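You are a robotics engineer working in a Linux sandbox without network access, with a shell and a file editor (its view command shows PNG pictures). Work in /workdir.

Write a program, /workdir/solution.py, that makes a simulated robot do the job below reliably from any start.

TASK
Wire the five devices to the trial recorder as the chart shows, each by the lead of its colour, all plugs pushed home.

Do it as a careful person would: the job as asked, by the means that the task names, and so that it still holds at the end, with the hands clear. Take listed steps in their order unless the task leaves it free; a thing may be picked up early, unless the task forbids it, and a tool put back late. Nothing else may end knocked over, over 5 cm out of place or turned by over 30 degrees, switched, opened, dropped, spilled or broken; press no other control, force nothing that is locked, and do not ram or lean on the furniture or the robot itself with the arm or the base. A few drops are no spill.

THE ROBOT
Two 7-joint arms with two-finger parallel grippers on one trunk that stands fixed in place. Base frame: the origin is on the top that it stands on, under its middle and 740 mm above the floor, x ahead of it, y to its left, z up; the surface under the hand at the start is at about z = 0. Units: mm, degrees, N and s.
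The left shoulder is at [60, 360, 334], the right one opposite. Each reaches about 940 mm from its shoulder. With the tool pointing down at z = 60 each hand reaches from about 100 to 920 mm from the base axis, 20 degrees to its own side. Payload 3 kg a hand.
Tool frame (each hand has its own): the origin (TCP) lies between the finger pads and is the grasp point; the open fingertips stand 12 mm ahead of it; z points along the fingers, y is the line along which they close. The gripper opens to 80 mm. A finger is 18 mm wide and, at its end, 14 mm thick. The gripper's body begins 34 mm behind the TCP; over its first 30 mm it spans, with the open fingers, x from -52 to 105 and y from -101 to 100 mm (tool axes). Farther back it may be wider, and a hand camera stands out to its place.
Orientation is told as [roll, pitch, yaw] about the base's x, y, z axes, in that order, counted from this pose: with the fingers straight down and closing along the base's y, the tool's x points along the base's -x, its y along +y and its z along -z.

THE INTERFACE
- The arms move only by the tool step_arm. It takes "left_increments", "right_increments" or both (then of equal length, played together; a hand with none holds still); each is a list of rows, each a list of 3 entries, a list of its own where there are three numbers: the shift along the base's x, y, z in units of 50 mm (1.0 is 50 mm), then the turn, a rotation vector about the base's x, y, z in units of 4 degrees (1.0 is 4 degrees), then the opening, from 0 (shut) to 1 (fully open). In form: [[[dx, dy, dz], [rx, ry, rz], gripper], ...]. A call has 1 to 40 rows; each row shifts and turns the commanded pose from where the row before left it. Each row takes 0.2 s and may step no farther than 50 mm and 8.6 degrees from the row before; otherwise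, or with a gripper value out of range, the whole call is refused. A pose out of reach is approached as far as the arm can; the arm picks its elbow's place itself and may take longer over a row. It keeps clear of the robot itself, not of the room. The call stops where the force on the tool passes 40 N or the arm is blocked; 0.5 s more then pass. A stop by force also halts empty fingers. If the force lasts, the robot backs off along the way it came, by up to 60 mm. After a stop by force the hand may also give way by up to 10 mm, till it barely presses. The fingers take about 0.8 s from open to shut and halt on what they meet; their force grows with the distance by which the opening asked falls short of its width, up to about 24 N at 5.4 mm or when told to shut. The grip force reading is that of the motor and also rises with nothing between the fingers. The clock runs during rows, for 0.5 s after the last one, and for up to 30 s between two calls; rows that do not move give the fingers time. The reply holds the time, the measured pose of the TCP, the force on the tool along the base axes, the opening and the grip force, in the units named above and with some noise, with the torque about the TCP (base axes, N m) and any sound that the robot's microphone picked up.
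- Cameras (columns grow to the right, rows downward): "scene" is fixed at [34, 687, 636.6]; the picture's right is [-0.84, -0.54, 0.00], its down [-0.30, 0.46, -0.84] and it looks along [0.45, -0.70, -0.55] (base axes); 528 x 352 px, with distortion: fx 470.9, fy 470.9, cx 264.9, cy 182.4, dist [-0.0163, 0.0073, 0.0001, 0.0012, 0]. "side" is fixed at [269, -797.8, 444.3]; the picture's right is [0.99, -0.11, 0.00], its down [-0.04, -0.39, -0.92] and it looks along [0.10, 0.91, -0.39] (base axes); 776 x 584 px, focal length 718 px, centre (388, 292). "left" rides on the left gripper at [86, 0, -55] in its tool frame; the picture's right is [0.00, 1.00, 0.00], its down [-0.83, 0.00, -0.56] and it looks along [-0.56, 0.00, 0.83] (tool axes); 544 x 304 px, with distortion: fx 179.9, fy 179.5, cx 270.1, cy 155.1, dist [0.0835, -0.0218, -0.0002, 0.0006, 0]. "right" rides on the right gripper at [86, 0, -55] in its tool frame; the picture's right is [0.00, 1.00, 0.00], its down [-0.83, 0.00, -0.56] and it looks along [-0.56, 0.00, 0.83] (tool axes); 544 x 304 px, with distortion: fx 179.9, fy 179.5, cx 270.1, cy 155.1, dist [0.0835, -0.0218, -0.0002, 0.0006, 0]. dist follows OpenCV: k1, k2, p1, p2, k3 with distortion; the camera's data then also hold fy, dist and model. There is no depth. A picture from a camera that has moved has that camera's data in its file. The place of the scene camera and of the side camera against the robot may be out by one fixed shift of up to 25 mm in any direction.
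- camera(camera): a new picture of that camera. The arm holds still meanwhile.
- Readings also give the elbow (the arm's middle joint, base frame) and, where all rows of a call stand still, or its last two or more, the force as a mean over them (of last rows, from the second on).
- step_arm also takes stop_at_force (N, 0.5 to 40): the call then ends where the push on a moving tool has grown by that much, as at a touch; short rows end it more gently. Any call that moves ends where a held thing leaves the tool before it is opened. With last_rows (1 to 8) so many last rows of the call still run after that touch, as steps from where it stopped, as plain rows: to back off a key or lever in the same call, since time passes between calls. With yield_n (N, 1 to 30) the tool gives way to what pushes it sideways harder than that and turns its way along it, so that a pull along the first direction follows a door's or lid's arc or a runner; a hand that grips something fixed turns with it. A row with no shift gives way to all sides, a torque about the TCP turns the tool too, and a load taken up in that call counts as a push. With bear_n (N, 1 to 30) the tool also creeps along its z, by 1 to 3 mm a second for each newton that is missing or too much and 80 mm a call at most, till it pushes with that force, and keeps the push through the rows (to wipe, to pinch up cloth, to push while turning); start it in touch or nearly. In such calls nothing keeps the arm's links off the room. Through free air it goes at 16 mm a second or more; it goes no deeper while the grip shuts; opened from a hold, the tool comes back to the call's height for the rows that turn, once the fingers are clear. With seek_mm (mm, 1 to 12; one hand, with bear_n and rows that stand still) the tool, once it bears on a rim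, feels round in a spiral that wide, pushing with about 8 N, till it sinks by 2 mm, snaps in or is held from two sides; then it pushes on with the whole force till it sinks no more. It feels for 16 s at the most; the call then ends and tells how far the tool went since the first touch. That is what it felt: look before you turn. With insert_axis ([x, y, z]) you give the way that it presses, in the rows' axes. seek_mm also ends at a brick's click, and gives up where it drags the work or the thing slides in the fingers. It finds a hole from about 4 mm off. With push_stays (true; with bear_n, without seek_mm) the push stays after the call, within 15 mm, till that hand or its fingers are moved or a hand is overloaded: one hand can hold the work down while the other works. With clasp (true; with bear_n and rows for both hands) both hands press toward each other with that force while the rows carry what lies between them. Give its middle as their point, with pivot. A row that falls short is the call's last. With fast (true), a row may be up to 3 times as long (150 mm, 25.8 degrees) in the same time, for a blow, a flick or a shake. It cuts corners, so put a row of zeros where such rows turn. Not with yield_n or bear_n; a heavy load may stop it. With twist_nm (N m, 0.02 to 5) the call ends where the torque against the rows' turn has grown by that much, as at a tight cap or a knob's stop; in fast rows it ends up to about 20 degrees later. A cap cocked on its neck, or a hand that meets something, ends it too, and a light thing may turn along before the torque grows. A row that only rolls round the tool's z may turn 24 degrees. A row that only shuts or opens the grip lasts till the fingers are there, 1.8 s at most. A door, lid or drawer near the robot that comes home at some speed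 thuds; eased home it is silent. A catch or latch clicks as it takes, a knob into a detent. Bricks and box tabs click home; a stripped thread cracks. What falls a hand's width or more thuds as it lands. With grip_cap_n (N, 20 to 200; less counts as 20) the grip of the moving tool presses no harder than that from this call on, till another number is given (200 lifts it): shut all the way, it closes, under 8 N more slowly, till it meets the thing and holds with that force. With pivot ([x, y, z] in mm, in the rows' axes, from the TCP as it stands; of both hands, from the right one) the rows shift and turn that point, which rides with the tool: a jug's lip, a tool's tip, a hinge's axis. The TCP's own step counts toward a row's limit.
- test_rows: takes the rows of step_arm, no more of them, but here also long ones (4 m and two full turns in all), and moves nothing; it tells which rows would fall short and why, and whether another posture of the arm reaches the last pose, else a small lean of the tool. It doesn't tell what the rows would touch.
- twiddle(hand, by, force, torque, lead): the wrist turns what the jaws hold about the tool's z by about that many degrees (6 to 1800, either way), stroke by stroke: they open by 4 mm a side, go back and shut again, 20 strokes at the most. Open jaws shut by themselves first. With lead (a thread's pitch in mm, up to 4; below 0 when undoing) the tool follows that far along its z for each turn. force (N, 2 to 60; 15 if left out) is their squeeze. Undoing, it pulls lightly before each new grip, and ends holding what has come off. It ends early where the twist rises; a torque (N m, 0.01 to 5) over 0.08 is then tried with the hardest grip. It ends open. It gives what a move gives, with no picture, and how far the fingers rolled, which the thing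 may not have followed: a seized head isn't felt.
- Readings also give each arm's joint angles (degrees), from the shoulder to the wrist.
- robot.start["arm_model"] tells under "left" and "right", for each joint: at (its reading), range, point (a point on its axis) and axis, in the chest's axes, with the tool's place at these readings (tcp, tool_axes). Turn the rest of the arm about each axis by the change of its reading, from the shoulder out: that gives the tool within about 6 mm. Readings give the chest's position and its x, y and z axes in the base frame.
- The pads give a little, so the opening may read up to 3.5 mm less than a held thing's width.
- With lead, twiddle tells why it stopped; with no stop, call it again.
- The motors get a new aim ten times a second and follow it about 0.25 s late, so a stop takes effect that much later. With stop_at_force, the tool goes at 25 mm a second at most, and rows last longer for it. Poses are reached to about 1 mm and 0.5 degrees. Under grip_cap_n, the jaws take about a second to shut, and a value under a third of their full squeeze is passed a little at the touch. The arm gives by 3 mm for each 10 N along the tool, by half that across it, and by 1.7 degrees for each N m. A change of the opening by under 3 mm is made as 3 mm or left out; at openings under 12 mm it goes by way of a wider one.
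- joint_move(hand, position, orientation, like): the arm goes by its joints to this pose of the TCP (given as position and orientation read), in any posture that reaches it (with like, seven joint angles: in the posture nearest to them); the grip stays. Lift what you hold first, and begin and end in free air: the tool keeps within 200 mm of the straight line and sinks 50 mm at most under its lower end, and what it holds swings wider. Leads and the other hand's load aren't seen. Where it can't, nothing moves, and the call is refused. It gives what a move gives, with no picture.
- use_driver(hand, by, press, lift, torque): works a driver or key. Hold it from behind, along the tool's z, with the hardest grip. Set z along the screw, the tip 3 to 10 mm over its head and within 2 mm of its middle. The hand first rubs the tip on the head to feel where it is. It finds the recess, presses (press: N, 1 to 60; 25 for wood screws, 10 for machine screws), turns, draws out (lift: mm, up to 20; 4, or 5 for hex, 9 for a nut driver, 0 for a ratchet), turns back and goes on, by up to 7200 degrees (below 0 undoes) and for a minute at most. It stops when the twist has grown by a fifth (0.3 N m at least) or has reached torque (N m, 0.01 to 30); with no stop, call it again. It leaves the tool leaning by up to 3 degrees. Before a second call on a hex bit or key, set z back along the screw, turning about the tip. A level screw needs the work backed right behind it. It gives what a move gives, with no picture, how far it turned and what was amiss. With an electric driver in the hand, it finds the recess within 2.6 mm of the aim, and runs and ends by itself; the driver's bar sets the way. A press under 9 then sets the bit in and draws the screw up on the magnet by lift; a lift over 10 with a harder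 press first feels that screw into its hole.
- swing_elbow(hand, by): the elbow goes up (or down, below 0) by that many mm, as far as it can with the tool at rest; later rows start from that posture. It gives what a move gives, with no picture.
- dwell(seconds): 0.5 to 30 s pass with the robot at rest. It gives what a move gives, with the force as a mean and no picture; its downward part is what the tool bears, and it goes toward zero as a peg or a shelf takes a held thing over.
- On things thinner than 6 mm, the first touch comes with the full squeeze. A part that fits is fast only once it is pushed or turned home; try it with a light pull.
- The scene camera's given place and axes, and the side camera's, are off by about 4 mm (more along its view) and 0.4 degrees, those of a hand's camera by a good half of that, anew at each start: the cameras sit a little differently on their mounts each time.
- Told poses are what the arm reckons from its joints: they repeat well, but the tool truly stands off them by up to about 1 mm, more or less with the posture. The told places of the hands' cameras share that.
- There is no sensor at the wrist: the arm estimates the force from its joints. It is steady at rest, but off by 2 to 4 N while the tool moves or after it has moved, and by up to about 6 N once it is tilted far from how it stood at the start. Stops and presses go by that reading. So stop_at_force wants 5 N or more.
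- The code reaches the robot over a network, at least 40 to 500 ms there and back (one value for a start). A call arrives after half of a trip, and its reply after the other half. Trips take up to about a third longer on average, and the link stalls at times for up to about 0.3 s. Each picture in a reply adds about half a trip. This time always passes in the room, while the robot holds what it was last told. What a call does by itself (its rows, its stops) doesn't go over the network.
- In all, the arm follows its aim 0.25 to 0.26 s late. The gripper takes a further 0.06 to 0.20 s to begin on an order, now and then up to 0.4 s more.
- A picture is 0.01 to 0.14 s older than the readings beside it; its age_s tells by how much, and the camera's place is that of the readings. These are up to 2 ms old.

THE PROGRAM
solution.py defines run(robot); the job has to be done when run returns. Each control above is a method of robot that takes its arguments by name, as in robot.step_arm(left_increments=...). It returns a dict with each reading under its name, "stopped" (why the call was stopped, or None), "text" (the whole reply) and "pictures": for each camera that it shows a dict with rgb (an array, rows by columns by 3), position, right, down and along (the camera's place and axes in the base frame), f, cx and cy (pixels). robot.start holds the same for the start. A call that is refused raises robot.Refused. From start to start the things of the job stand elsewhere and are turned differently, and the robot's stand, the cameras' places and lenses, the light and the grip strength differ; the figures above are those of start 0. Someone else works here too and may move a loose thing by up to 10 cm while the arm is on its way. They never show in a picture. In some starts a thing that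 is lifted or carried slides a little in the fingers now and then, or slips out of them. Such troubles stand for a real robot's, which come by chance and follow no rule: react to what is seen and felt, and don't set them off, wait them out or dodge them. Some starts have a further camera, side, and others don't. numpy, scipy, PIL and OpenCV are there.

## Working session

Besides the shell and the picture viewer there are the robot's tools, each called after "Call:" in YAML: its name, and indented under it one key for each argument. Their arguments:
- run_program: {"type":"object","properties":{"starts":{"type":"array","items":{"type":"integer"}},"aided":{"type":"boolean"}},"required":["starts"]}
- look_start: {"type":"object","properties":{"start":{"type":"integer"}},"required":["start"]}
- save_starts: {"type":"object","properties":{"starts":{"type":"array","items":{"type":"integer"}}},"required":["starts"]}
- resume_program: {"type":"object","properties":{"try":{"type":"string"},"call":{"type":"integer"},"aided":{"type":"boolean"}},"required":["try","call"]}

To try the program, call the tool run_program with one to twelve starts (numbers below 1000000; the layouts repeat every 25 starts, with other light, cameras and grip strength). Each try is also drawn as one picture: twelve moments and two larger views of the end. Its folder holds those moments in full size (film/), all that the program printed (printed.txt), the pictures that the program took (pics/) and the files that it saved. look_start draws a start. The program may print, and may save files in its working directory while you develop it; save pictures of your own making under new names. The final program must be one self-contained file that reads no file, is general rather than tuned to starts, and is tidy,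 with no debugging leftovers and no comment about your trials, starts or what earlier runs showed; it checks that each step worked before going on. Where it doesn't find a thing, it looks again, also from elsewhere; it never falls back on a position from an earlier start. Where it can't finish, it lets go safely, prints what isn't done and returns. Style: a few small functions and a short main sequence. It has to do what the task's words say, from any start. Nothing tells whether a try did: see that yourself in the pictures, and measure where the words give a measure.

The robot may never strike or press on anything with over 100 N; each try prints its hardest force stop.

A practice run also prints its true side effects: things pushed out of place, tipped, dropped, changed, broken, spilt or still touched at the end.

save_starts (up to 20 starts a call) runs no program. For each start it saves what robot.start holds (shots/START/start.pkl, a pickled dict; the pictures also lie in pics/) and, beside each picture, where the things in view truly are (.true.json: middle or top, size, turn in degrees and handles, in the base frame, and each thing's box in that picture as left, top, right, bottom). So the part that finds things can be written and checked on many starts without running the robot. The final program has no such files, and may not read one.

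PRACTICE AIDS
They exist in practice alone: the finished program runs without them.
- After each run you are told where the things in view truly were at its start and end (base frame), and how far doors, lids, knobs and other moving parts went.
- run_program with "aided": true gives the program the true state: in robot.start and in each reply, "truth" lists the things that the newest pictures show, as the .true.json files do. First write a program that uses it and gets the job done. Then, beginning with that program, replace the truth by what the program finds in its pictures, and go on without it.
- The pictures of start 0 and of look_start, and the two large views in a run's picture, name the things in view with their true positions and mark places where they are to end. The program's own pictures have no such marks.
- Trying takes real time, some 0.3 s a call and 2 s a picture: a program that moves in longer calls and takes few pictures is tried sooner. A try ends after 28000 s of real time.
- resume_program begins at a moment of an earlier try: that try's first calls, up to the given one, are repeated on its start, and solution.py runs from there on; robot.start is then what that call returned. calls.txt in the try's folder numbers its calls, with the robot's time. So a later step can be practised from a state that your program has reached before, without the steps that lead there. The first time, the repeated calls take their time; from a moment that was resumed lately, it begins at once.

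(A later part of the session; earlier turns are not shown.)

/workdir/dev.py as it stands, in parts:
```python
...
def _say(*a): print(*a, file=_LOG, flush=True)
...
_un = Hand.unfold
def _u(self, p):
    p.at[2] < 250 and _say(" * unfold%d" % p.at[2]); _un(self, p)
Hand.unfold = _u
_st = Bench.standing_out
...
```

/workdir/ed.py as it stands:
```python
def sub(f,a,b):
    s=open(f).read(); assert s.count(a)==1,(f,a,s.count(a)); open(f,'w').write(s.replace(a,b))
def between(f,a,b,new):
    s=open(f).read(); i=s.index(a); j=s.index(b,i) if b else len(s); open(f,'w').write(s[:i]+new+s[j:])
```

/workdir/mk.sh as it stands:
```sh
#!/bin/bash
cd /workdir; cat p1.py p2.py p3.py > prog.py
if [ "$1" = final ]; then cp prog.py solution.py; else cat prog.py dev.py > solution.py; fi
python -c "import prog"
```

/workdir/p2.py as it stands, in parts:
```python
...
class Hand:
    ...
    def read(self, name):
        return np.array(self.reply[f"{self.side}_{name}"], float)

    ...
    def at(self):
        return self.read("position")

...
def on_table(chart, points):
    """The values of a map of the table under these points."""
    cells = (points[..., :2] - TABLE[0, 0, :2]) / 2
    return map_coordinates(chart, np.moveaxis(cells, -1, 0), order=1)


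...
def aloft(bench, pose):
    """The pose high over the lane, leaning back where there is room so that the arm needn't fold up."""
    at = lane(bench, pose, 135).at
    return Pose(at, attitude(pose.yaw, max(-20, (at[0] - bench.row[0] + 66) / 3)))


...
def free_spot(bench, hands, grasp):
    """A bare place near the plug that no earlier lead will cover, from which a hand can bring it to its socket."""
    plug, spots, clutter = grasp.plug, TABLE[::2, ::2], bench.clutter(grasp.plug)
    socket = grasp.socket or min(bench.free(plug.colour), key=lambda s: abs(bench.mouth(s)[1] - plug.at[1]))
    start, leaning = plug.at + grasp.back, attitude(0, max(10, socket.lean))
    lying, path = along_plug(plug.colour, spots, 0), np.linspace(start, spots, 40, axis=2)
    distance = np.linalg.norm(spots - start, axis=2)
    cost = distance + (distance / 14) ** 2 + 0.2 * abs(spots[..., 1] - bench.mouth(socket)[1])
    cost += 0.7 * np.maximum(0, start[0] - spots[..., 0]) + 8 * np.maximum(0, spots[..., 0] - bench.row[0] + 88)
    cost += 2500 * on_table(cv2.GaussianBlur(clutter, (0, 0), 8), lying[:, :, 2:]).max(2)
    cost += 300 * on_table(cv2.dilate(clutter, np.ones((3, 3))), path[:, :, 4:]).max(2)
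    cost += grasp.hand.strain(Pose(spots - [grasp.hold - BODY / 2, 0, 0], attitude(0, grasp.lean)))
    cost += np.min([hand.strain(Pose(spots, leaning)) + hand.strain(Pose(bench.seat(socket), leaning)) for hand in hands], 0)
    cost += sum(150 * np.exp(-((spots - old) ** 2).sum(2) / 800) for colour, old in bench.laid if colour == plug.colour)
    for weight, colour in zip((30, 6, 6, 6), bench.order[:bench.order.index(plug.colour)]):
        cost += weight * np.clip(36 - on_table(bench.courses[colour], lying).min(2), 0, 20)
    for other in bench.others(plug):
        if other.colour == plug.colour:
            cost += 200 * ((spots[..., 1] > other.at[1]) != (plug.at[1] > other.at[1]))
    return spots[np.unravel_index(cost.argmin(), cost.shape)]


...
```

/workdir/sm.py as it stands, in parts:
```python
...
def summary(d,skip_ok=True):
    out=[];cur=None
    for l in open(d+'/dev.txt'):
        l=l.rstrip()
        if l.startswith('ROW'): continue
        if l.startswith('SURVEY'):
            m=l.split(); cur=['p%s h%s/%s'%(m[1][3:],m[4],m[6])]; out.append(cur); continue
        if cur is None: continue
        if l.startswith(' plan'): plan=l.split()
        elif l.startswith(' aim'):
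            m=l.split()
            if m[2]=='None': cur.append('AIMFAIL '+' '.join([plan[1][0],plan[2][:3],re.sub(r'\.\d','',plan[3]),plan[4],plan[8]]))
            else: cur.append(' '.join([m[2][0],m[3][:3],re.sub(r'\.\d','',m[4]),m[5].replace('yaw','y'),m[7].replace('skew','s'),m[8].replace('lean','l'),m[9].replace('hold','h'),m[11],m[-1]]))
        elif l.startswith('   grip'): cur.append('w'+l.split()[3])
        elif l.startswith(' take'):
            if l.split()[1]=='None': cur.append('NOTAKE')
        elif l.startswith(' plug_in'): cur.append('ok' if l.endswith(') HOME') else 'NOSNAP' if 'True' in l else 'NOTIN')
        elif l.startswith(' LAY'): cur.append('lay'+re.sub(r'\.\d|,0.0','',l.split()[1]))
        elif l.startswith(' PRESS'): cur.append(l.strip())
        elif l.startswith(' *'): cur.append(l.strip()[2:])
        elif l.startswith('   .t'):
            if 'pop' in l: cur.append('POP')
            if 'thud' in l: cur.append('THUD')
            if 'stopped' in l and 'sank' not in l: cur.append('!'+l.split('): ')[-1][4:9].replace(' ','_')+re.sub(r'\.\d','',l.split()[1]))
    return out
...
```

View /workdir/v/a.png

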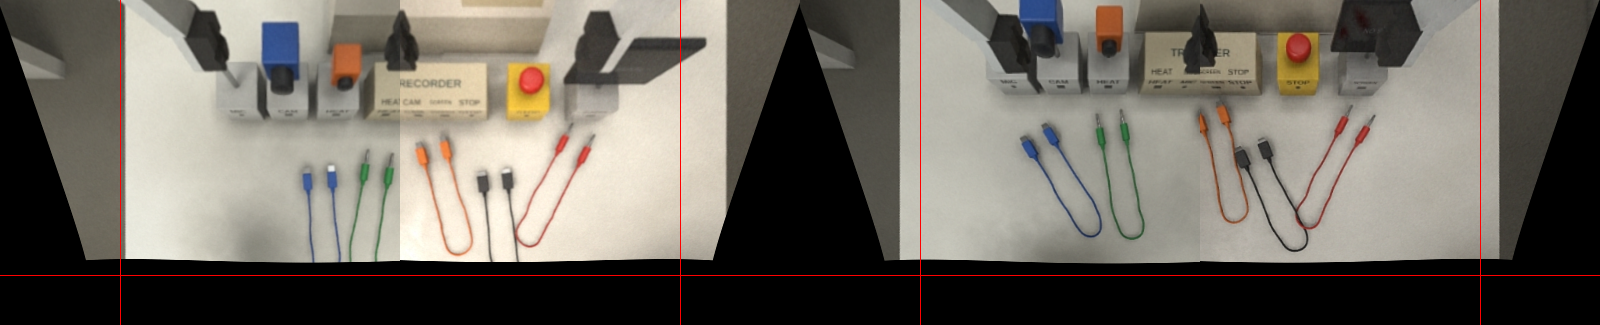

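```bash
cd /workdir && cat > e1.py <<'EOF'
from ed import *
sub('p2.py','''    cost += 2500 * on_table(''','''    cost += 20 * np.maximum(0, abs(spots[..., 1] - bench.row[1]) - 470)
    cost += 2500 * on_table(''')
sub('dev.py','''    p.at[2] < 250 and _say(" * unfold%d" % p.at[2]); _un(self, p)
''','''    z, j = self.at[2], self.read("joint angles"); _un(self, p); k = self.read("joint angles")
    _say("   unfold", z, j.round(), k.round(), self.at.round())
    if z < 270 or np.linalg.norm(self.at - p.at) > 5 or abs(k[[2, 4]]).max() > 55: _say(" * UNFOLD%d" % z)
''')
sub('sm.py',"elif l.startswith(' PRESS'): cur.append(l.strip())","elif l.startswith(' PRESS'): cur.append('P'+l.split()[1][0]+l.split()[2][:3]+('' if 'True' in l else 'FALSE'))")
sub('sm.py',"            if 'thud' in l:","            if 'snap' in l and 'plan' not in cur[-1] and len(cur)<40 and (len(cur)==1 or cur[-1][0] in 'P!') and not any(c[0]=='w' for c in cur): cur.append('SNAP')\n            if 'thud' in l:")
sub('sm.py',"if 'stopped' in l and 'sank' not in l:","if 'stopped' in l and 'sank' not in l and not (9<=float(l.split(' w ')[1].split()[0])<=11):")
EOF
python e1.py; ./mk.sh
```

```text
(no output)
```

Call:
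run_program:
  starts: [26,28,30,32,33,34,35,44,45,46,47,48]

```text
start 26: the program ran to its end; ended at 1033 s after 473 calls; force stops 0; side effects: none; picture: runs/025_start26/film.png
truly, at the start (base frame, mm): green lead middle [312.0, 156.0, 3.0]; green plug middle [427.0, 226.0, 8.0], turned -69.0 degrees; green plug middle [444.0, 181.0, 8.0], turned -69.0 degrees; blue lead middle [216.0, 221.0, 3.0]; blue plug middle [303.0, 312.0, 7.0], turned -55.0 degrees; blue plug middle [331.0, 273.0, 7.0], turned -55.0 degrees; orange lead middle [293.0, 21.0, 3.0]; orange plug middle [378.0, 112.0, 7.0], turned -53.0 degrees; orange plug middle [407.0, 74.0, 7.0], turned -56.0 degrees; red lead middle [333.0, -102.0, 3.0]; red plug middle [465.0, -124.0, 8.0], turned -107.0 degrees; red plug middle [449.0, -168.0, 8.0], turned -109.0 degrees; black lead middle [219.0, -46.0, 5.0]; black plug middle [345.0, -56.0, 6.0], turned -106.0 degrees; black plug middle [327.0, -103.0, 6.0], turned -104.0 degrees; wiring chart middle [733.0, -17.0, 173.0], turned -89.0 degrees
truly, at the end (base frame, mm): green lead middle [408.0, 252.0, 17.0]; green plug middle [504.0, 405.0, 35.0], turned -90.0 degrees; green plug middle [504.0, 98.0, 35.0], turned -90.0 degrees; blue lead middle [395.0, 183.0, 22.0]; blue plug middle [496.0, 320.0, 35.0], turned -90.0 degrees; blue plug middle [495.0, 50.0, 35.0], turned -90.0 degrees; orange lead middle [375.0, 191.0, 16.0]; orange plug middle [495.0, 235.0, 35.0], turned -90.0 degrees; orange plug middle [495.0, 146.0, 35.0], turned -90.0 degrees; red lead middle [375.0, -90.0, 15.0]; red plug middle [504.0, -46.0, 35.0], turned -89.0 degrees; red plug middle [504.0, -145.0, 35.0], turned -90.0 degrees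; black lead middle [394.0, -129.0, 21.0]; black plug middle [493.0, 2.0, 35.0], turned -90.0 degrees; black plug middle [493.0, -260.0, 35.0], turned -90.0 degrees; wiring chart middle [733.0, -17.0, 173.0], turned -89.0 degrees
cycles 19 calls 412 real 1630

start 28: the program ran to its end; ended at 1146 s after 478 calls; force stops 0; side effects: none; picture: runs/025_start28/film.png
truly, at the start (base frame, mm): green lead middle [302.0, 149.0, 3.0]; green plug middle [430.0, 114.0, 8.0], turned -115.0 degrees; green plug middle [411.0, 71.0, 8.0], turned -115.0 degrees; blue lead middle [203.0, 192.0, 4.0]; blue plug middle [319.0, 250.0, 7.0], turned -74.0 degrees; blue plug middle [325.0, 199.0, 7.0], turned -73.0 degrees; orange lead middle [328.0, -55.0, 3.0]; orange plug middle [434.0, 8.0, 7.0], turned -66.0 degrees; orange plug middle [453.0, -36.0, 7.0], turned -67.0 degrees; red lead middle [322.0, -211.0, 3.0]; red plug middle [452.0, -176.0, 8.0], turned -86.0 degrees; red plug middle [455.0, -224.0, 8.0], turned -86.0 degrees; black lead middle [237.0, -163.0, 3.0]; black plug middle [339.0, -93.0, 6.0], turned -66.0 degrees; black plug middle [358.0, -137.0, 6.0], turned -68.0 degrees; wiring chart middle [735.0, 73.0, 173.0], turned -91.0 degrees
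truly, at the end (base frame, mm): green lead middle [408.0, 202.0, 17.0]; green plug middle [504.0, 355.0, 35.0], turned -90.0 degrees; green plug middle [504.0, 48.0, 35.0], turned -91.0 degrees; blue lead middle [395.0, 132.0, 22.0]; blue plug middle [495.0, 270.0, 35.0], turned -90.0 degrees; blue plug middle [495.0, 0.0, 35.0], turned -90.0 degrees; orange lead middle [375.0, 147.0, 16.0]; orange plug middle [496.0, 185.0, 35.0], turned -90.0 degrees; orange plug middle [496.0, 96.0, 35.0], turned -90.0 degrees; red lead middle [375.0, -142.0, 16.0]; red plug middle [504.0, -96.0, 35.0], turned -90.0 degrees; red plug middle [504.0, -195.0, 35.0], turned -90.0 degrees; black lead middle [394.0, -179.0, 22.0]; black plug middle [493.0, -48.0, 35.0], turned -90.0 degrees; black plug middle [493.0, -310.0, 36.0], turned -90.0 degrees; wiring chart middle [735.0, 73.0, 173.0], turned -91.0 degrees
cycles 20 calls 415 real 1784

start 30: the program ran to its end; ended at 1045 s after 500 calls; force stops 0; side effects: none; picture: runs/025_start30/film.png
truly, at the start (base frame, mm): green lead middle [330.0, 196.0, 3.0]; green plug middle [464.0, 194.0, 8.0], turned -102.0 degrees; green plug middle [454.0, 147.0, 8.0], turned -102.0 degrees; blue lead middle [293.0, 350.0, 3.0]; blue plug middle [415.0, 322.0, 7.0], turned -114.0 degrees; blue plug middle [396.0, 278.0, 7.0], turned -114.0 degrees; orange lead middle [293.0, 65.0, 3.0]; orange plug middle [409.0, 16.0, 7.0], turned -124.0 degrees; orange plug middle [382.0, -24.0, 7.0], turned -124.0 degrees; red lead middle [329.0, -217.0, 3.0]; red plug middle [448.0, -277.0, 8.0], turned -126.0 degrees; red plug middle [421.0, -317.0, 8.0], turned -128.0 degrees; black lead middle [322.0, -136.0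, 3.0]; black plug middle [443.0, -154.0, 6.0], turned -105.0 degrees; black plug middle [429.0, -200.0, 6.0], turned -110.0 degrees; wiring chart middle [733.0, 24.0, 173.0], turned -88.0 degrees
truly, at the end (base frame, mm): green lead middle [412.0, 196.0, 20.0]; green plug middle [504.0, 355.0, 35.0], turned -90.0 degrees; green plug middle [504.0, 48.0, 35.0], turned -91.0 degrees; blue lead middle [395.0, 134.0, 16.0]; blue plug middle [496.0, 270.0, 35.0], turned -90.0 degrees; blue plug middle [495.0, 0.0, 35.0], turned -90.0 degrees; orange lead middle [375.0, 138.0, 17.0]; orange plug middle [495.0, 185.0, 35.0], turned -90.0 degrees; orange plug middle [495.0, 96.0, 35.0], turned -90.0 degrees; red lead middle [375.0, -145.0, 16.0]; red plug middle [504.0, -96.0, 35.0], turned -89.0 degrees; red plug middle [504.0, -195.0, 35.0], turned -90.0 degrees; black lead middle [395.0, -178.0, 19.0]; black plug middle [493.0, -48.0, 35.0], turned -90.0 degrees; black plug middle [493.0, -310.0, 35.0], turned -90.0 degrees; wiring chart middle [733.0, 24.0, 173.0], turned -88.0 degrees
cycles 20 calls 429 real 1688

start 32: the program ran to its end; ended at 939 s after 426 calls; force stops 0; side effects: none; picture: runs/025_start32/film.png
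truly, at the start (base frame, mm): green lead middle [261.0, 107.0, 3.0]; green plug middle [383.0, 163.0, 8.0], turned -76.0 degrees; green plug middle [394.0, 116.0, 8.0], turned -76.0 degrees; blue lead middle [338.0, 194.0, 3.0]; blue plug middle [440.0, 266.0, 7.0], turned -66.0 degrees; blue plug middle [460.0, 223.0, 7.0], turned -66.0 degrees; orange lead middle [255.0, -26.0, 3.0]; orange plug middle [378.0, -1.0, 7.0], turned -89.0 degrees; orange plug middle [379.0, -49.0, 7.0], turned -89.0 degrees; red lead middle [261.0, -292.0, 3.0]; red plug middle [390.0, -257.0, 8.0], turned -85.0 degrees; red plug middle [394.0, -305.0, 8.0], turned -85.0 degrees; black lead middle [320.0, -216.0, 3.0]; black plug middle [431.0, -162.0, 6.0], turned -74.0 degrees; black plug middle [444.0, -208.0, 6.0], turned -74.0 degrees; wiring chart middle [732.0, 52.0, 173.0], turned -88.0 degrees
truly, at the end (base frame, mm): green lead middle [407.0, 197.0, 20.0]; green plug middle [504.0, 355.0, 35.0], turned -89.0 degrees; green plug middle [504.0, 48.0, 35.0], turned -90.0 degrees; blue lead middle [404.0, 143.0, 18.0]; blue plug middle [495.0, 270.0, 35.0], turned -89.0 degrees; blue plug middle [495.0, 0.0, 35.0], turned -90.0 degrees; orange lead middle [374.0, 142.0, 17.0]; orange plug middle [496.0, 185.0, 35.0], turned -90.0 degrees; orange plug middle [496.0, 96.0, 35.0], turned -90.0 degrees; red lead middle [374.0, -144.0, 17.0]; red plug middle [504.0, -96.0, 35.0], turned -90.0 degrees; red plug middle [504.0, -195.0, 35.0], turned -90.0 degrees; black lead middle [395.0, -179.0, 19.0]; black plug middle [493.0, -49.0, 36.0], turned -89.0 degrees; black plug middle [493.0, -310.0, 36.0], turned -90.0 degrees; wiring chart middle [732.0, 52.0, 173.0], turned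 -88.0 degrees
cycles 16 calls 366 real 1604

start 33: the program ran to its end; ended at 1307 s after 628 calls; force stops 15, the hardest at 58 N; side effects: none; picture: runs/025_start33/film.png
truly, at the start (base frame, mm): green lead middle [220.0, 155.0, 3.0]; green plug middle [352.0, 141.0, 8.0], turned -105.0 degrees; green plug middle [340.0, 96.0, 8.0], turned -105.0 degrees; blue lead middle [252.0, 213.0, 4.0]; blue plug middle [342.0, 301.0, 7.0], turned -57.0 degrees; blue plug middle [368.0, 261.0, 7.0], turned -57.0 degrees; orange lead middle [348.0, 52.0, 3.0]; orange plug middle [473.0, 55.0, 7.0], turned -100.0 degrees; orange plug middle [465.0, 8.0, 7.0], turned -100.0 degrees; red lead middle [245.0, -357.0, 3.0]; red plug middle [335.0, -258.0, 8.0], turned -53.0 degrees; red plug middle [364.0, -296.0, 8.0], turned -53.0 degrees; black lead middle [265.0, -95.0, 3.0]; black plug middle [388.0, -78.0, 6.0], turned -93.0 degrees; black plug middle [385.0, -126.0, 6.0], turned -94.0 degrees; wiring chart middle [727.0, 93.0, 173.0], turned -91.0 degrees
truly, at the end (base frame, mm): green lead middle [450.0, 197.0, 20.0]; green plug middle [504.0, 355.0, 35.0], turned -90.0 degrees; green plug middle [504.0, 48.0, 35.0], turned -90.0 degrees; blue lead middle [395.0, 130.0, 22.0]; blue plug middle [495.0, 270.0, 35.0], turned -90.0 degrees; blue plug middle [495.0, 0.0, 35.0], turned -90.0 degrees; orange lead middle [375.0, 135.0, 16.0]; orange plug middle [495.0, 185.0, 35.0], turned -90.0 degrees; orange plug middle [495.0, 96.0, 35.0], turned -90.0 degrees; red lead middle [374.0, -145.0, 17.0]; red plug middle [504.0, -96.0, 35.0], turned -90.0 degrees; red plug middle [504.0, -195.0, 35.0], turned -90.0 degrees; black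 lead middle [395.0, -179.0, 18.0]; black plug middle [493.0, -48.0, 35.0], turned -90.0 degrees; black plug middle [493.0, -310.0, 35.0], turned -90.0 degrees; wiring chart middle [727.0, 93.0, 173.0], turned -91.0 degrees
cycles 24 calls 538 real 2674

start 34: the program ran to its end; ended at 1103 s after 492 calls; force stops 0; side effects: none; picture: runs/025_start34/film.png
truly, at the start (base frame, mm): green lead middle [244.0, 206.0, 4.0]; green plug middle [366.0, 150.0, 8.0], turned -126.0 degrees; green plug middle [336.0, 110.0, 8.0], turned -124.0 degrees; blue lead middle [340.0, 367.0, 3.0]; blue plug middle [458.0, 327.0, 7.0], turned -120.0 degrees; blue plug middle [434.0, 285.0, 7.0], turned -120.0 degrees; orange lead middle [332.0, 116.0, 3.0]; orange plug middle [457.0, 117.0, 7.0], turned -101.0 degrees; orange plug middle [448.0, 69.0, 7.0], turned -101.0 degrees; red lead middle [339.0, -254.0, 3.0]; red plug middle [459.0, -313.0, 8.0], turned -127.0 degrees; red plug middle [430.0, -352.0, 8.0], turned -127.0 degrees; black lead middle [331.0, -112.0, 3.0]; black plug middle [454.0, -121.0, 6.0], turned -105.0 degrees; black plug middle [441.0, -167.0, 6.0], turned -105.0 degrees; wiring chart middle [729.0, 41.0, 173.0], turned -90.0 degrees
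truly, at the end (base frame, mm): green lead middle [407.0, 202.0, 22.0]; green plug middle [504.0, 355.0, 35.0], turned -90.0 degrees; green plug middle [504.0, 48.0, 35.0], turned -91.0 degrees; blue lead middle [396.0, 136.0, 20.0]; blue plug middle [496.0, 270.0, 35.0], turned -90.0 degrees; blue plug middle [495.0, 0.0, 35.0], turned -90.0 degrees; orange lead middle [375.0, 137.0, 14.0]; orange plug middle [496.0, 185.0, 35.0], turned -90.0 degrees; orange plug middle [495.0, 96.0, 35.0], turned -90.0 degrees; red lead middle [375.0, -148.0, 16.0]; red plug middle [504.0, -96.0, 35.0], turned -90.0 degrees; red plug middle [504.0, -195.0, 35.0], turned -90.0 degrees; black lead middle [394.0, -179.0, 19.0]; black plug middle [493.0, -48.0, 35.0], turned -89.0 degrees; black plug middle [493.0, -310.0, 35.0], turned -90.0 degrees; wiring chart middle [729.0, 41.0, 173.0], turned -90.0 degrees
cycles 20 calls 417 real 1672

start 35: the program ran to its end; ended at 979 s after 449 calls; force stops 0; side effects: none; picture: runs/025_start35/film.png
truly, at the start (base frame, mm): green lead middle [298.0, 185.0, 3.0]; green plug middle [430.0, 193.0, 8.0], turned -93.0 degrees; green plug middle [427.0, 145.0, 8.0], turned -98.0 degrees; blue lead middle [221.0, 230.0, 4.0]; blue plug middle [328.0, 296.0, 7.0], turned -66.0 degrees; blue plug middle [340.0, 263.0, 7.0], turned -66.0 degrees; orange lead middle [268.0, -69.0, 3.0]; orange plug middle [372.0, 1.0, 7.0], turned -67.0 degrees; orange plug middle [390.0, -44.0, 7.0], turned -68.0 degrees; red lead middle [326.0, -272.0, 3.0]; red plug middle [455.0, -237.0, 8.0], turned -85.0 degrees; red plug middle [459.0, -285.0, 8.0], turned -85.0 degrees; black lead middle [215.0, -126.0, 3.0];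 black plug middle [335.0, -99.0, 7.0], turned -87.0 degrees; black plug middle [338.0, -145.0, 6.0], turned -87.0 degrees; wiring chart middle [736.0, 17.0, 173.0], turned -90.0 degrees
truly, at the end (base frame, mm): green lead middle [409.0, 202.0, 15.0]; green plug middle [504.0, 355.0, 35.0], turned -90.0 degrees; green plug middle [504.0, 48.0, 35.0], turned -91.0 degrees; blue lead middle [396.0, 135.0, 20.0]; blue plug middle [496.0, 270.0, 35.0], turned -90.0 degrees; blue plug middle [495.0, 0.0, 35.0], turned -90.0 degrees; orange lead middle [382.0, 118.0, 14.0]; orange plug middle [496.0, 185.0, 35.0], turned -90.0 degrees; orange plug middle [495.0, 96.0, 35.0], turned -90.0 degrees; red lead middle [375.0, -144.0, 16.0]; red plug middle [504.0, -96.0, 35.0], turned -89.0 degrees; red plug middle [504.0, -195.0, 35.0], turned -90.0 degrees; black lead middle [394.0, -176.0, 18.0]; black plug middle [493.0, -48.0, 35.0], turned -90.0 degrees; black plug middle [493.0, -310.0, 35.0], turned -90.0 degrees; wiring chart middle [736.0, 17.0, 173.0], turned -90.0 degrees
cycles 17 calls 386 real 1540

start 44: the program ran to its end; ended at 1098 s after 460 calls; force stops 0; side effects: none; picture: runs/025_start44/film.png
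truly, at the start (base frame, mm): green lead middle [260.0, 275.0, 3.0]; green plug middle [394.0, 280.0, 8.0], turned -99.0 degrees; green plug middle [387.0, 233.0, 8.0], turned -99.0 degrees; blue lead middle [276.0, 370.0, 3.0]; blue plug middle [402.0, 375.0, 7.0], turned -99.0 degrees; blue plug middle [394.0, 328.0, 7.0], turned -99.0 degrees; orange lead middle [341.0, 154.0, 3.0]; orange plug middle [466.0, 166.0, 7.0], turned -96.0 degrees; orange plug middle [461.0, 118.0, 7.0], turned -96.0 degrees; red lead middle [350.0, -201.0, 3.0]; red plug middle [447.0, -108.0, 8.0], turned -57.0 degrees; red plug middle [474.0, -148.0, 8.0], turned -57.0 degrees; black lead middle [339.0, -22.0, 3.0]; black plug middle [452.0, 28.0, 6.0], turned -77.0 degrees; black plug middle [462.0, -19.0, 6.0], turned -77.0 degrees; wiring chart middle [727.0, 68.0, 173.0], turned -91.0 degrees
truly, at the end (base frame, mm): green lead middle [409.0, 294.0, 21.0]; green plug middle [504.0, 455.0, 35.0], turned -90.0 degrees; green plug middle [504.0, 148.0, 35.0], turned -90.0 degrees; blue lead middle [401.0, 241.0, 20.0]; blue plug middle [495.0, 369.0, 35.0], turned -87.0 degrees; blue plug middle [495.0, 100.0, 35.0], turned -90.0 degrees; orange lead middle [375.0, 246.0, 15.0]; orange plug middle [495.0, 285.0, 35.0], turned -90.0 degrees; orange plug middle [496.0, 196.0, 35.0], turned -90.0 degrees; red lead middle [375.0, -44.0, 16.0]; red plug middle [504.0, 4.0, 35.0], turned -90.0 degrees; red plug middle [504.0, -95.0, 35.0], turned -89.0 degrees; black lead middle [394.0, -78.0, 19.0]; black plug middle [493.0, 52.0, 35.0], turned -90.0 degrees; black plug middle [493.0, -210.0, 36.0], turned -90.0 degrees; wiring chart middle [727.0, 68.0, 173.0], turned -91.0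 degrees
cycles 19 calls 391 real 1665

start 45: the program ran to its end; ended at 962 s after 421 calls; force stops 0; side effects: none; picture: runs/025_start45/film.png
truly, at the start (base frame, mm): green lead middle [309.0, 170.0, 3.0]; green plug middle [442.0, 165.0, 8.0], turned -103.0 degrees; green plug middle [432.0, 118.0, 8.0], turned -103.0 degrees; blue lead middle [268.0, 357.0, 3.0]; blue plug middle [384.0, 308.0, 7.0], turned -124.0 degrees; blue plug middle [357.0, 268.0, 7.0], turned -124.0 degrees; orange lead middle [251.0, 41.0, 4.0]; orange plug middle [377.0, 52.0, 7.0], turned -96.0 degrees; orange plug middle [369.0, -2.0, 7.0], turned -99.0 degrees; red lead middle [224.0, -202.0, 3.0]; red plug middle [354.0, -234.0, 8.0], turned -114.0 degrees; red plug middle [335.0, -278.0, 8.0], turned -114.0 degrees; black lead middle [366.0, -7.0, 3.0]; black plug middle [481.0, -54.0, 6.0], turned -124.0 degrees; black plug middle [452.0, -93.0, 6.0], turned -122.0 degrees; wiring chart middle [736.0, 32.0, 173.0], turned -88.0 degrees
truly, at the end (base frame, mm): green lead middle [410.0, 197.0, 19.0]; green plug middle [504.0, 355.0, 35.0], turned -90.0 degrees; green plug middle [504.0, 48.0, 35.0], turned -90.0 degrees; blue lead middle [397.0, 142.0, 16.0]; blue plug middle [495.0, 270.0, 35.0], turned -90.0 degrees; blue plug middle [495.0, 0.0, 35.0], turned -91.0 degrees; orange lead middle [375.0, 142.0, 17.0]; orange plug middle [495.0, 185.0, 35.0], turned -90.0 degrees; orange plug middle [495.0, 96.0, 35.0], turned -90.0 degrees; red lead middle [375.0, -142.0, 16.0]; red plug middle [504.0, -96.0, 35.0], turned -91.0 degrees; red plug middle [504.0, -195.0, 35.0], turned -91.0 degrees; black lead middle [395.0, -179.0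, 19.0]; black plug middle [493.0, -48.0, 35.0], turned -90.0 degrees; black plug middle [493.0, -310.0, 36.0], turned -90.0 degrees; wiring chart middle [736.0, 32.0, 173.0], turned -88.0 degrees
cycles 16 calls 366 real 1706

start 46: the program ran to its end; ended at 1181 s after 541 calls; force stops 0; side effects: none; picture: runs/025_start46/film.png
truly, at the start (base frame, mm): green lead middle [242.0, 175.0, 3.0]; green plug middle [364.0, 230.0, 8.0], turned -76.0 degrees; green plug middle [375.0, 183.0, 8.0], turned -76.0 degrees; blue lead middle [296.0, 340.0, 3.0]; blue plug middle [405.0, 404.0, 7.0], turned -70.0 degrees; blue plug middle [421.0, 359.0, 7.0], turned -70.0 degrees; orange lead middle [286.0, 78.0, 3.0]; orange plug middle [406.0, 114.0, 7.0], turned -85.0 degrees; orange plug middle [411.0, 66.0, 7.0], turned -85.0 degrees; red lead middle [271.0, -204.0, 3.0]; red plug middle [404.0, -225.0, 8.0], turned -109.0 degrees; red plug middle [388.0, -270.0, 8.0], turned -109.0 degrees; black lead middle [329.0, -64.0, 3.0]; black plug middle [449.0, -91.0, 6.0], turned -114.0 degrees; black plug middle [430.0, -135.0, 6.0], turned -114.0 degrees; wiring chart middle [740.0, 26.0, 173.0], turned -90.0 degrees
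truly, at the end (base frame, mm): green lead middle [407.0, 252.0, 15.0]; green plug middle [504.0, 405.0, 35.0], turned -90.0 degrees; green plug middle [504.0, 98.0, 35.0], turned -90.0 degrees; blue lead middle [395.0, 185.0, 21.0]; blue plug middle [496.0, 320.0, 35.0], turned -90.0 degrees; blue plug middle [495.0, 51.0, 35.0], turned -92.0 degrees; orange lead middle [375.0, 192.0, 16.0]; orange plug middle [495.0, 235.0, 35.0], turned -90.0 degrees; orange plug middle [495.0, 147.0, 35.0], turned -92.0 degrees; red lead middle [374.0, -95.0, 16.0]; red plug middle [504.0, -46.0, 35.0], turned -90.0 degrees; red plug middle [503.0, -145.0, 35.0], turned -91.0 degrees; black lead middle [394.0, -129.0, 19.0]; black plug middle [493.0, 2.0, 35.0], turned -90.0 degrees; black plug middle [493.0, -260.0, 35.0], turned -90.0 degrees; wiring chart middle [740.0, 26.0, 173.0], turned -90.0 degrees
cycles 22 calls 459 real 1826

start 47: the program ran to its end; ended at 919 s after 416 calls; force stops 0; side effects: none; picture: runs/025_start47/film.png
truly, at the start (base frame, mm): green lead middle [239.0, 102.0, 3.0]; green plug middle [372.0, 110.0, 8.0], turned -97.0 degrees; green plug middle [366.0, 62.0, 8.0], turned -97.0 degrees; blue lead middle [352.0, 304.0, 3.0]; blue plug middle [459.0, 370.0, 7.0], turned -70.0 degrees; blue plug middle [476.0, 325.0, 7.0], turned -70.0 degrees; orange lead middle [304.0, 5.0, 3.0]; orange plug middle [427.0, -20.0, 7.0], turned -112.0 degrees; orange plug middle [409.0, -64.0, 7.0], turned -112.0 degrees; red lead middle [295.0, -195.0, 3.0]; red plug middle [428.0, -213.0, 7.0], turned -107.0 degrees; red plug middle [414.0, -259.0, 7.0], turned -107.0 degrees; black lead middle [227.0, -180.0, 4.0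]; black plug middle [322.0, -98.0, 6.0], turned -61.0 degrees; black plug middle [342.0, -144.0, 7.0], turned -59.0 degrees; wiring chart middle [730.0, 5.0, 173.0], turned -88.0 degrees
truly, at the end (base frame, mm): green lead middle [406.0, 202.0, 17.0]; green plug middle [504.0, 355.0, 35.0], turned -90.0 degrees; green plug middle [500.0, 48.0, 35.0], turned -91.0 degrees; blue lead middle [397.0, 137.0, 16.0]; blue plug middle [495.0, 270.0, 35.0], turned -89.0 degrees; blue plug middle [495.0, 0.0, 35.0], turned -90.0 degrees; orange lead middle [375.0, 142.0, 17.0]; orange plug middle [496.0, 185.0, 35.0], turned -90.0 degrees; orange plug middle [496.0, 96.0, 35.0], turned -90.0 degrees; red lead middle [375.0, -145.0, 16.0]; red plug middle [504.0, -96.0, 35.0], turned -90.0 degrees; red plug middle [504.0, -195.0, 35.0], turned -91.0 degrees; black lead middle [394.0, -178.0, 19.0]; black plug middle [493.0, -48.0, 35.0], turned -90.0 degrees; black plug middle [493.0, -310.0, 36.0], turned -90.0 degrees; wiring chart middle [730.0, 5.0, 173.0], turned -88.0 degrees
cycles 16 calls 353 real 1539

start 48: the program ran to its end; ended at 941 s after 438 calls; force stops 0; side effects: none; picture: runs/025_start48/film.png
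truly, at the start (base frame, mm): green lead middle [313.0, 90.0, 3.0]; green plug middle [427.0, 160.0, 8.0], turned -69.0 degrees; green plug middle [445.0, 116.0, 8.0], turned -69.0 degrees; blue lead middle [349.0, 302.0, 3.0]; blue plug middle [469.0, 264.0, 7.0], turned -118.0 degrees; blue plug middle [447.0, 222.0, 7.0], turned -118.0 degrees; orange lead middle [321.0, -59.0, 3.0]; orange plug middle [443.0, -30.0, 7.0], turned -88.0 degrees; orange plug middle [445.0, -78.0, 7.0], turned -88.0 degrees; red lead middle [269.0, -334.0, 3.0]; red plug middle [384.0, -266.0, 8.0], turned -70.0 degrees; red plug middle [401.0, -311.0, 8.0], turned -70.0 degrees; black lead middle [301.0, -139.0, 3.0]; black plug middle [424.0, -132.0, 6.0], turned -98.0 degrees; black plug middle [418.0, -179.0, 6.0], turned -98.0 degrees; wiring chart middle [731.0, 10.0, 173.0], turned -88.0 degrees
truly, at the end (base frame, mm): green lead middle [406.0, 195.0, 19.0]; green plug middle [504.0, 355.0, 35.0], turned -90.0 degrees; green plug middle [504.0, 48.0, 35.0], turned -91.0 degrees; blue lead middle [403.0, 151.0, 19.0]; blue plug middle [495.0, 270.0, 35.0], turned -90.0 degrees; blue plug middle [495.0, 0.0, 35.0], turned -91.0 degrees; orange lead middle [382.0, 112.0, 16.0]; orange plug middle [495.0, 185.0, 35.0], turned -90.0 degrees; orange plug middle [495.0, 96.0, 35.0], turned -89.0 degrees; red lead middle [375.0, -146.0, 16.0]; red plug middle [504.0, -96.0, 35.0], turned -89.0 degrees; red plug middle [504.0, -195.0, 35.0], turned -89.0 degrees; black lead middle [394.0, -179.0, 19.0]; black plug middle [493.0, -48.0, 35.0], turned -89.0 degrees; black plug middle [493.0, -310.0, 35.0], turned -90.0 degrees; wiring chart middle [731.0, 10.0, 173.0], turned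 -88.0 degrees
cycles 16 calls 377 real 1522
```

```bash
cd /workdir; python sm.py '025_start*' | cut -c1-260
```

```text
== runs/025_start26
  ok: p8:blu(330,271)>(430,264) recMIC devMIC* p17:blu(423,260)>(422,272) devHEAT recHEAT recSCREEN*
p29 h5/5 r bla (337,-111) y-45 s0 l10 h16 c238 devSCREEN back20 w20.4 ok
p32 h6/6 r red (454,-120) y-22 s0 l10 h26 c0 recSTOP back35 w13.7 ok
p35 h6/7 PrSCR
p37 h7/7 r red (430,-167) y-24 s0 l16 h26 c7 devSTOP back35 w13.7 ok
p40 h7/8 PrSCR
  ok: devCAM
p45 h9/9 r blu (438,268) y12 s0 l6 h114 c0 ~recCAM back120 w3.4 NOTAKE
p47 h9/9 r blu (364,253) y-16 s0 l6 h54 c0 ~recCAM back50 w2.9 lay(298,280)
p50 h9/9 r blu (297,246) y-61 s28 l10 h16 c0 recCAM back14 w16.6 ok
p53 h10/10
p55 h0/10 PdMIC PdCAM PdHEA PrHEA PrMIC PrCAM PrSCR PrSTO PdSTO PdSCR
p57 h10/10
== runs/025_start28
  ok: p8:blu(322,198)>(430,216) recMIC devMIC p17:blu(418,205)>(422,220) devHEAT recHEAT recSCREEN
p29 h5/5 r bla (383,-155) y-43 s0 l10 h26 c2 devSCREEN w20.1 NOSNAP
p32 h5/6 SNAP PdSCR
  ok: recSTOP
p37 h6/7 PdSCR
  ok: devSTOP devCAM
p45 h9/9 r blu (441,210) y34 s0 l6 h184 c0 ~recCAM back130 w2.8 NOTAKE
p47 h9/9 r blu (424,187) y-11 s0 l6 h114 c8 ~recCAM back70 w2.8 NOTAKE
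p49 h9/9 r blu (363,206) y-37 s0 l6 h54 c0 ~recCAM back56 w2.2 lay(310,252)
p52 h9/9 r blu (300,211) y-68 s28 l10 h16 c0 recCAM back17 w16.1 ok
p55 h10/10
p57 h0/10 PdMIC PdCAM PdHEA PrHEA PrMIC PrCAM PrSCR PrSTO PdSTO PdSCR
p59 h10/10
== runs/025_start30
  ok: p8:bla(427,-199)>(414,-228) recSTOP p14:bla(415,-225)>(422,-244) devSTOP p20:ora(407,17)>(426,108) recCAM devCAM
p29 h4/4 l ora (425,108) y-1 s0 l10 h21 c0 ~aside back23 w16.3 !force(346,83,45) !force(352,88,81) lay(318,68)
p32 h3/4 PrCAM
  ok: recMIC devMIC devSCREEN recSCREEN recHEAT
p49 h8/9 PrCAM
p51 h9/9 l ora (381,114) y23 s0 l6 h74 c0 ~devHEAT back71 w2.7 NOTAKE
p54 h9/9 l ora (318,84) y28 s0 l16 h26 c0 devHEAT back14 w16.2 ok
p57 h10/10
p59 h0/10 PdMIC PdCAM PdHEA PrHEA PrMIC PrCAM PrSCR PrSTO PdSTO PdSCR
p61 h10/10
== runs/025_start32
  ok: p8:red(378,-258)>(326,-280) devSCREEN recSCREEN recSTOP devSTOP recMIC
p26 h5/5 l gre (378,168) y44 s0 l6 h74 c0 ~devMIC back97 w2.6 NOTAKE
p29 h5/5 l gre (309,139) y66 s0 l10 h26 c17 devMIC back31 w13.5 ok
  ok: devCAM recCAM devHEAT recHEAT
p44 h10/10
p46 h0/10 PdMIC PdCAM PdHEA PrHEA PrMIC PrCAM PrSCR PrSTOFALSE PdSTO PdSCR
p48 h9/10 PrSTO
p50 h10/10
== runs/025_start33
  ok: p8:red(327,-264)>(302,-256) recSCREEN devSCREEN p17:ora(472,55)>(430,188)
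p20 h2/2 r blu (368,260) y33 s0 l6 h54 c11 ~aside back47 w2.6 lay(298,216)
  ok: recMIC devMIC recSTOP devSTOP
p35 h6/6 l ora (429,59) y-62 s28 l10 h16 c40 recHEAT w16.2 NOTIN !force(428,34,74) !force(418,37,70) !force(445,48,85) !force(444,26,74) lay(422,8) THUD !force(438,78,139) !force(446,74,147) UNFOLD139 !force(433,80,140) !force(433,91,134)
p38 h4/5 views6 found7 !force(435,98,130) !force(440,89,142) UNFOLD130 PdSTO !force(439,86,142) !force(444,79,151) UNFOLD142 !force(435,82,147) !force(434,96,135)
p44 h5/5 views6 found8 !force(409,89,127) l ora (447,35) y-45 s0 l6 h54 c0 ~aside w2.3 !force(382,53,44) !force(380,54,54) !force(428,48,84) !force(444,42,84) lay(390,36) !force(433,87,128) !force(439,84,134) UNFOLD128 !force(427,84,134) !force(420,191,148)
p51 h4/6 views6 found9 PdMIC PdSTO
p57 h5/6 PrMIC
  ok: recHEAT
p62 h7/7 l ora (439,329) y51 s-28 l10 h16 c191 ~devHEAT back11 w16.2 lay(422,392)
  ok: devHEAT devCAM
p71 h9/9 r blu (434,282) y46 s0 l6 h124 c0 ~recCAM back70 w2.6 !force(352,211,13) NOTAKE
p73 h9/9 r blu (433,279) y50 s0 l6 h144 c0 ~recCAM back70 w2.6 NOTAKE
p75 h9/9 r blu (338,186) y-40 s0 l10 h26 c0 recCAM back26 w16.2 ok
p78 h10/10
p80 h0/10 PdMIC PdCAM PdHEA PrHEA PrMIC PrCAM PrSCR PrSTO PdSTO PdSCR
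p82 h10/10
== runs/025_start34
p8 h0/0 r red (451,-308) y-36 s0 l6 h54 c0 ~aside w2.7 lay(434,-216)
  ok: recSCREEN devSCREEN
p17 h2/2 r gre (357,155) y-36 s0 l6 h54 c0 ~aside back38 w2.7 lay(310,216)
  ok: p20:gre(324,118)>(318,44) devHEAT recHEAT recCAM p32:blu(445,287)>(422,236)~
p35 h5/5 l blu (425,238) y30 s0 l22 h26 c142 devCAM w16.3 NOSNAP
p38 h5/6 SNAP PdCAM
  ok: recSTOP devSTOP recMIC
p49 h9/9 r gre (332,172) y19 s0 l6 h94 c18 ~devMIC back97 w0.0 NOTAKE
  ok: devMIC
p55 h10/10
p57 h0/10 PdMIC PdCAM PdHEA PrHEA PrMIC PrCAM PrSCR PrSTOFALSE PdSTO PdSCR
p59 h9/10 PrSTO
p61 h10/10
== runs/025_start35
p8 h0/0 r blu (337,261) y24 s0 l6 h54 c0 ~aside w2.6 lay(302,244)
  ok: recMIC devMIC p17:red(448,-285)>(422,-348) devSCREEN devHEAT recHEAT
p29 h5/5 r bla (451,59) y40 s-25 l6 h104 c0 ~recSCREEN back86 w2.9 NOTAKE
  ok: recSCREEN recCAM
p38 h7/7 r blu (330,285) y83 s0 l22 h26 c0 devCAM w16.1 !force(474,267,53) NOSNAP
p41 h7/8 SNAP PdCAM
  ok: recSTOP devSTOP
p49 h10/10
p51 h0/10 PdMIC PdCAM PdHEA PrHEA PrMIC PrCAM PrSCR PrSTO PdSTO PdSCR
p53 h10/10
== runs/025_start44
p8 h0/0 r red (465,-154) y33 s0 l6 h64 c0 ~aside w2.6 lay(422,-248)
  ok: recSCREEN devSCREEN p17:gre(384,281)>(446,244) p20:gre(408,213)>(378,84) devHEAT recHEAT recSTOP devSTOP
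p35 h5/6 PrSCR
p37 h6/6 r blu (391,328) y-8 s0 l27 h26 c0 recCAM back14 NOTAKE
  ok: devCAM
p43 h7/7 r blu (391,327) y-8 s0 l27 h26 c0 recCAM back10 NOTAKE
p46 h7/7 l blu (391,327) y-9 s0 l10 h16 c16 recCAM back7 w16.1 ok
  ok: recMIC
p52 h9/9 l gre (441,243) y3 s0 l10 h26 c191 devMIC back40 w13.8 ok
p55 h10/10
p57 h0/10 PdMIC PdCAM PdHEA PrHEA PrMIC PrCAM PrSCR PrSTO PdSTO PdSCR
p59 h10/10
== runs/025_start45
p8 h0/0 l red (344,-229) y-24 s0 l6 h64 c0 ~aside back29 w2.4 lay(414,-196)
  ok: devSCREEN p14:ora(363,-130)>(418,-156) recSCREEN p20:ora(377,47)>(358,16) recCAM devCAM recMIC devMIC devHEAT recHEAT recSTOP devSTOP
p47 h10/10
p49 h0/10 PdMIC PdCAM PdHEA PrHEA PrMIC PrCAM PrSCR PrSTO PdSTO PdSCR
p51 h10/10
== runs/025_start46
  ok: p8:blu(418,358)>(434,272) p11:ora(403,114)>(366,120) recMIC devMIC p20:red(393,-221)>(450,-180) devSCREEN recSCREEN p29:blu(434,272)>(422,272) devHEAT recHEAT recSTOP devSTOP devCAM
p47 h9/9 r blu (427,267) y-4 s-25 l6 h54 c1 ~recCAM back55 w3.0 !force(361,271,17) !force(366,270,58) NOTAKE
p50 h9/9 r blu (411,247) y-34 s0 l6 h54 c53 ~recCAM back61 w3.0 !force(363,281,15) !force(364,276,63) NOTAKE
p53 h9/9 l blu (404,248) y-43 s0 l6 h94 c0 ~recCAM back97 w3.2 NOTAKE UNFOLD51
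p56 h6/6 views6 found8 l gre (507,130) y1 s25 l6 h74 c244 ~recMIC back70 w0.0 NOTAKE
p63 h6/9 PdHEA PrHEA PrMIC
p65 h9/9 r blu (335,269) y-77 s28 l10 h16 c101 recCAM back11 w16.4 ok
p68 h10/10
p70 h0/10 PdMIC PdCAM PdHEA PrHEA PrMIC PrCAM PrSCR PrSTO PdSTO PdSCR
p72 h10/10
== runs/025_start47
  ok: p8:blu(474,324)>(430,220) recMIC devMIC recCAM p20:blu(445,276)>(438,260)~ devCAM devHEAT recHEAT p32:red(403,-256)>(418,-348) recSCREEN devSCREEN recSTOP devSTOP
p47 h10/10
p49 h0/10 PdMIC PdCAM PdHEA PrHEA PrMIC PrCAM PrSCR PrSTO PdSTO PdSCR
p51 h10/10
== runs/025_start48
  ok: recMIC devMIC devHEAT recHEAT devCAM
p23 h5/5 r blu (444,221) y-23 s0 l6 h54 c0 ~recCAM back47 w2.6 !force(367,243,66) lay(414,244)
p26 h5/5 r blu (432,223) y-20 s-12 l10 h26 c122 recCAM back38 w16.3 ok
  ok: p29:bla(416,-180)>(398,-228) p32:bla(422,-132)>(418,-144) recSTOP devSTOP recSCREEN devSCREEN
p47 h10/10
p49 h0/10 PdMIC PdCAM PdHEA PrHEA PrMIC PrCAM PrSCR PrSTO PdSTO PdSCR
p51 h10/10
```

```bash
cd /workdir && grep -B16 "recorder MIC" runs/025_start47/dev.txt | cut -c1-150 | tail -22; grep -A14 "> recMIC" runs/025_start47/dev.txt | cut -c1-150 | tail -16; grep "  out" runs/025_start47/dev.txt | grep -o "rMIC:[-0-9.]*" | tr '\n' ' '
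```

```text
   .t733 (465.5,184.3,40.5) F (-18.0,2.0,0.4) w 10.2  
   .t734 (465.7,184.5,40.7) F (-24.3,0.7,-0.3) w 10.2  
   .t735 (465.8,184.5,40.3) F (-34.0,2.7,2.1) w 10.2  
 PRESS device HEAT True
   .t744 (409.5,-440.1,299.3) F (0.5,0.5,-0.3) w 80.0  
   .t752 (465.2,95.7,40.8) F (-3.4,-1.2,-0.5) w 10.2  stopped in row 5 (left hand): the force on the tool changed by as much
   .t753 (465.5,95.7,40.6) F (-9.1,-0.7,0.2) w 10.2  
   .t755 (465.7,95.6,40.4) F (-16.6,-0.1,1.5) w 10.2  
   .t756 (465.5,95.1,40.4) F (-25.2,2.0,1.0) w 10.6  
   .t757 (465.6,95.2,40.3) F (-30.5,1.6,1.4) w 10.6  
 PRESS recorder HEAT True
   .t766 (409.6,-440.2,300.3) F (0.6,0.9,-0.5) w 80.0  
   .t775 (465.4,47.0,40.7) F (-7.7,0.6,-0.7) w 10.2  
   .t776 (465.7,47.3,40.3) F (-15.0,1.8,0.6) w 10.6  
   .t778 (465.8,47.3,40.3) F (-20.8,2.6,0.7) w 10.6  
   .t779 (466.0,47.3,40.2) F (-29.6,3.0,2.4) w 10.6  
 PRESS recorder MIC True
 plan left green (354.7,62.9) yaw-9 fit0.89 skew0 lean10 hold16 op28 c0 cost3682 -> recMIC
 aim pic13 left green (355.8,63.7) yaw-7 fit0.95 skew0 lean10 hold16 op28 c0 cost11 -> recMIC
   grip (355.0,63.7,14.3) w 13.4 F (-0.6,-1.0,0.8)
 take True 13.4
   .t102 (456.4,47.5,41.4) F (-0.4,-0.8,0.4) w 13.4  
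   .t103 (455.6,47.9,41.3) F (-0.5,-1.0,0.1) w 13.4  
   .t110 (492.7,48.0,41.7) F (-1.7,-0.4,-0.7) w 13.4 snap stopped in row 2 (left hand): it sank and bears again, or is held from
   .t111 (492.7,48.0,41.7) F (-1.0,-0.7,-0.2) w 13.4  
 plug_in True seated at (491.8,47.6,41.6) HOME
SURVEY pic14 t120 home 1 filled 1 gre(392,139,39) blu(431,217,-10) blu(457,368,22) ora(405,-65,-21) ora(423,-20,-21) red(403,-257,-17) red(417,-211,-1
  out rMIC:-1.0
 plan left green (391.7,138.9) yaw39 fit0.85 skew0 lean10 hold16 op28 c2 cost2159 -> devMIC
 aim pic16 left green (392.9,140.0) yaw39 fit0.94 skew0 lean10 hold16 op28 c2 cost-4 -> devMIC
   grip (391.3,139.7,14.4) w 13.6 F (-1.2,-2.0,0.0)
 take True 13.6
   .t155 (455.6,354.7,42.0) F (-0.7,0.2,1.3) w 13.6  
rMIC:-1.0 rMIC:-0.5 rMIC:-0.5 rMIC:-1.0 rMIC:0.0 rMIC:-1.0 rMIC:-0.5 rMIC:-0.5 rMIC:-0.5 rMIC:-0.5 rMIC:-1.0 rMIC:-0.5 rMIC:-0.5 rMIC:2.5 
```

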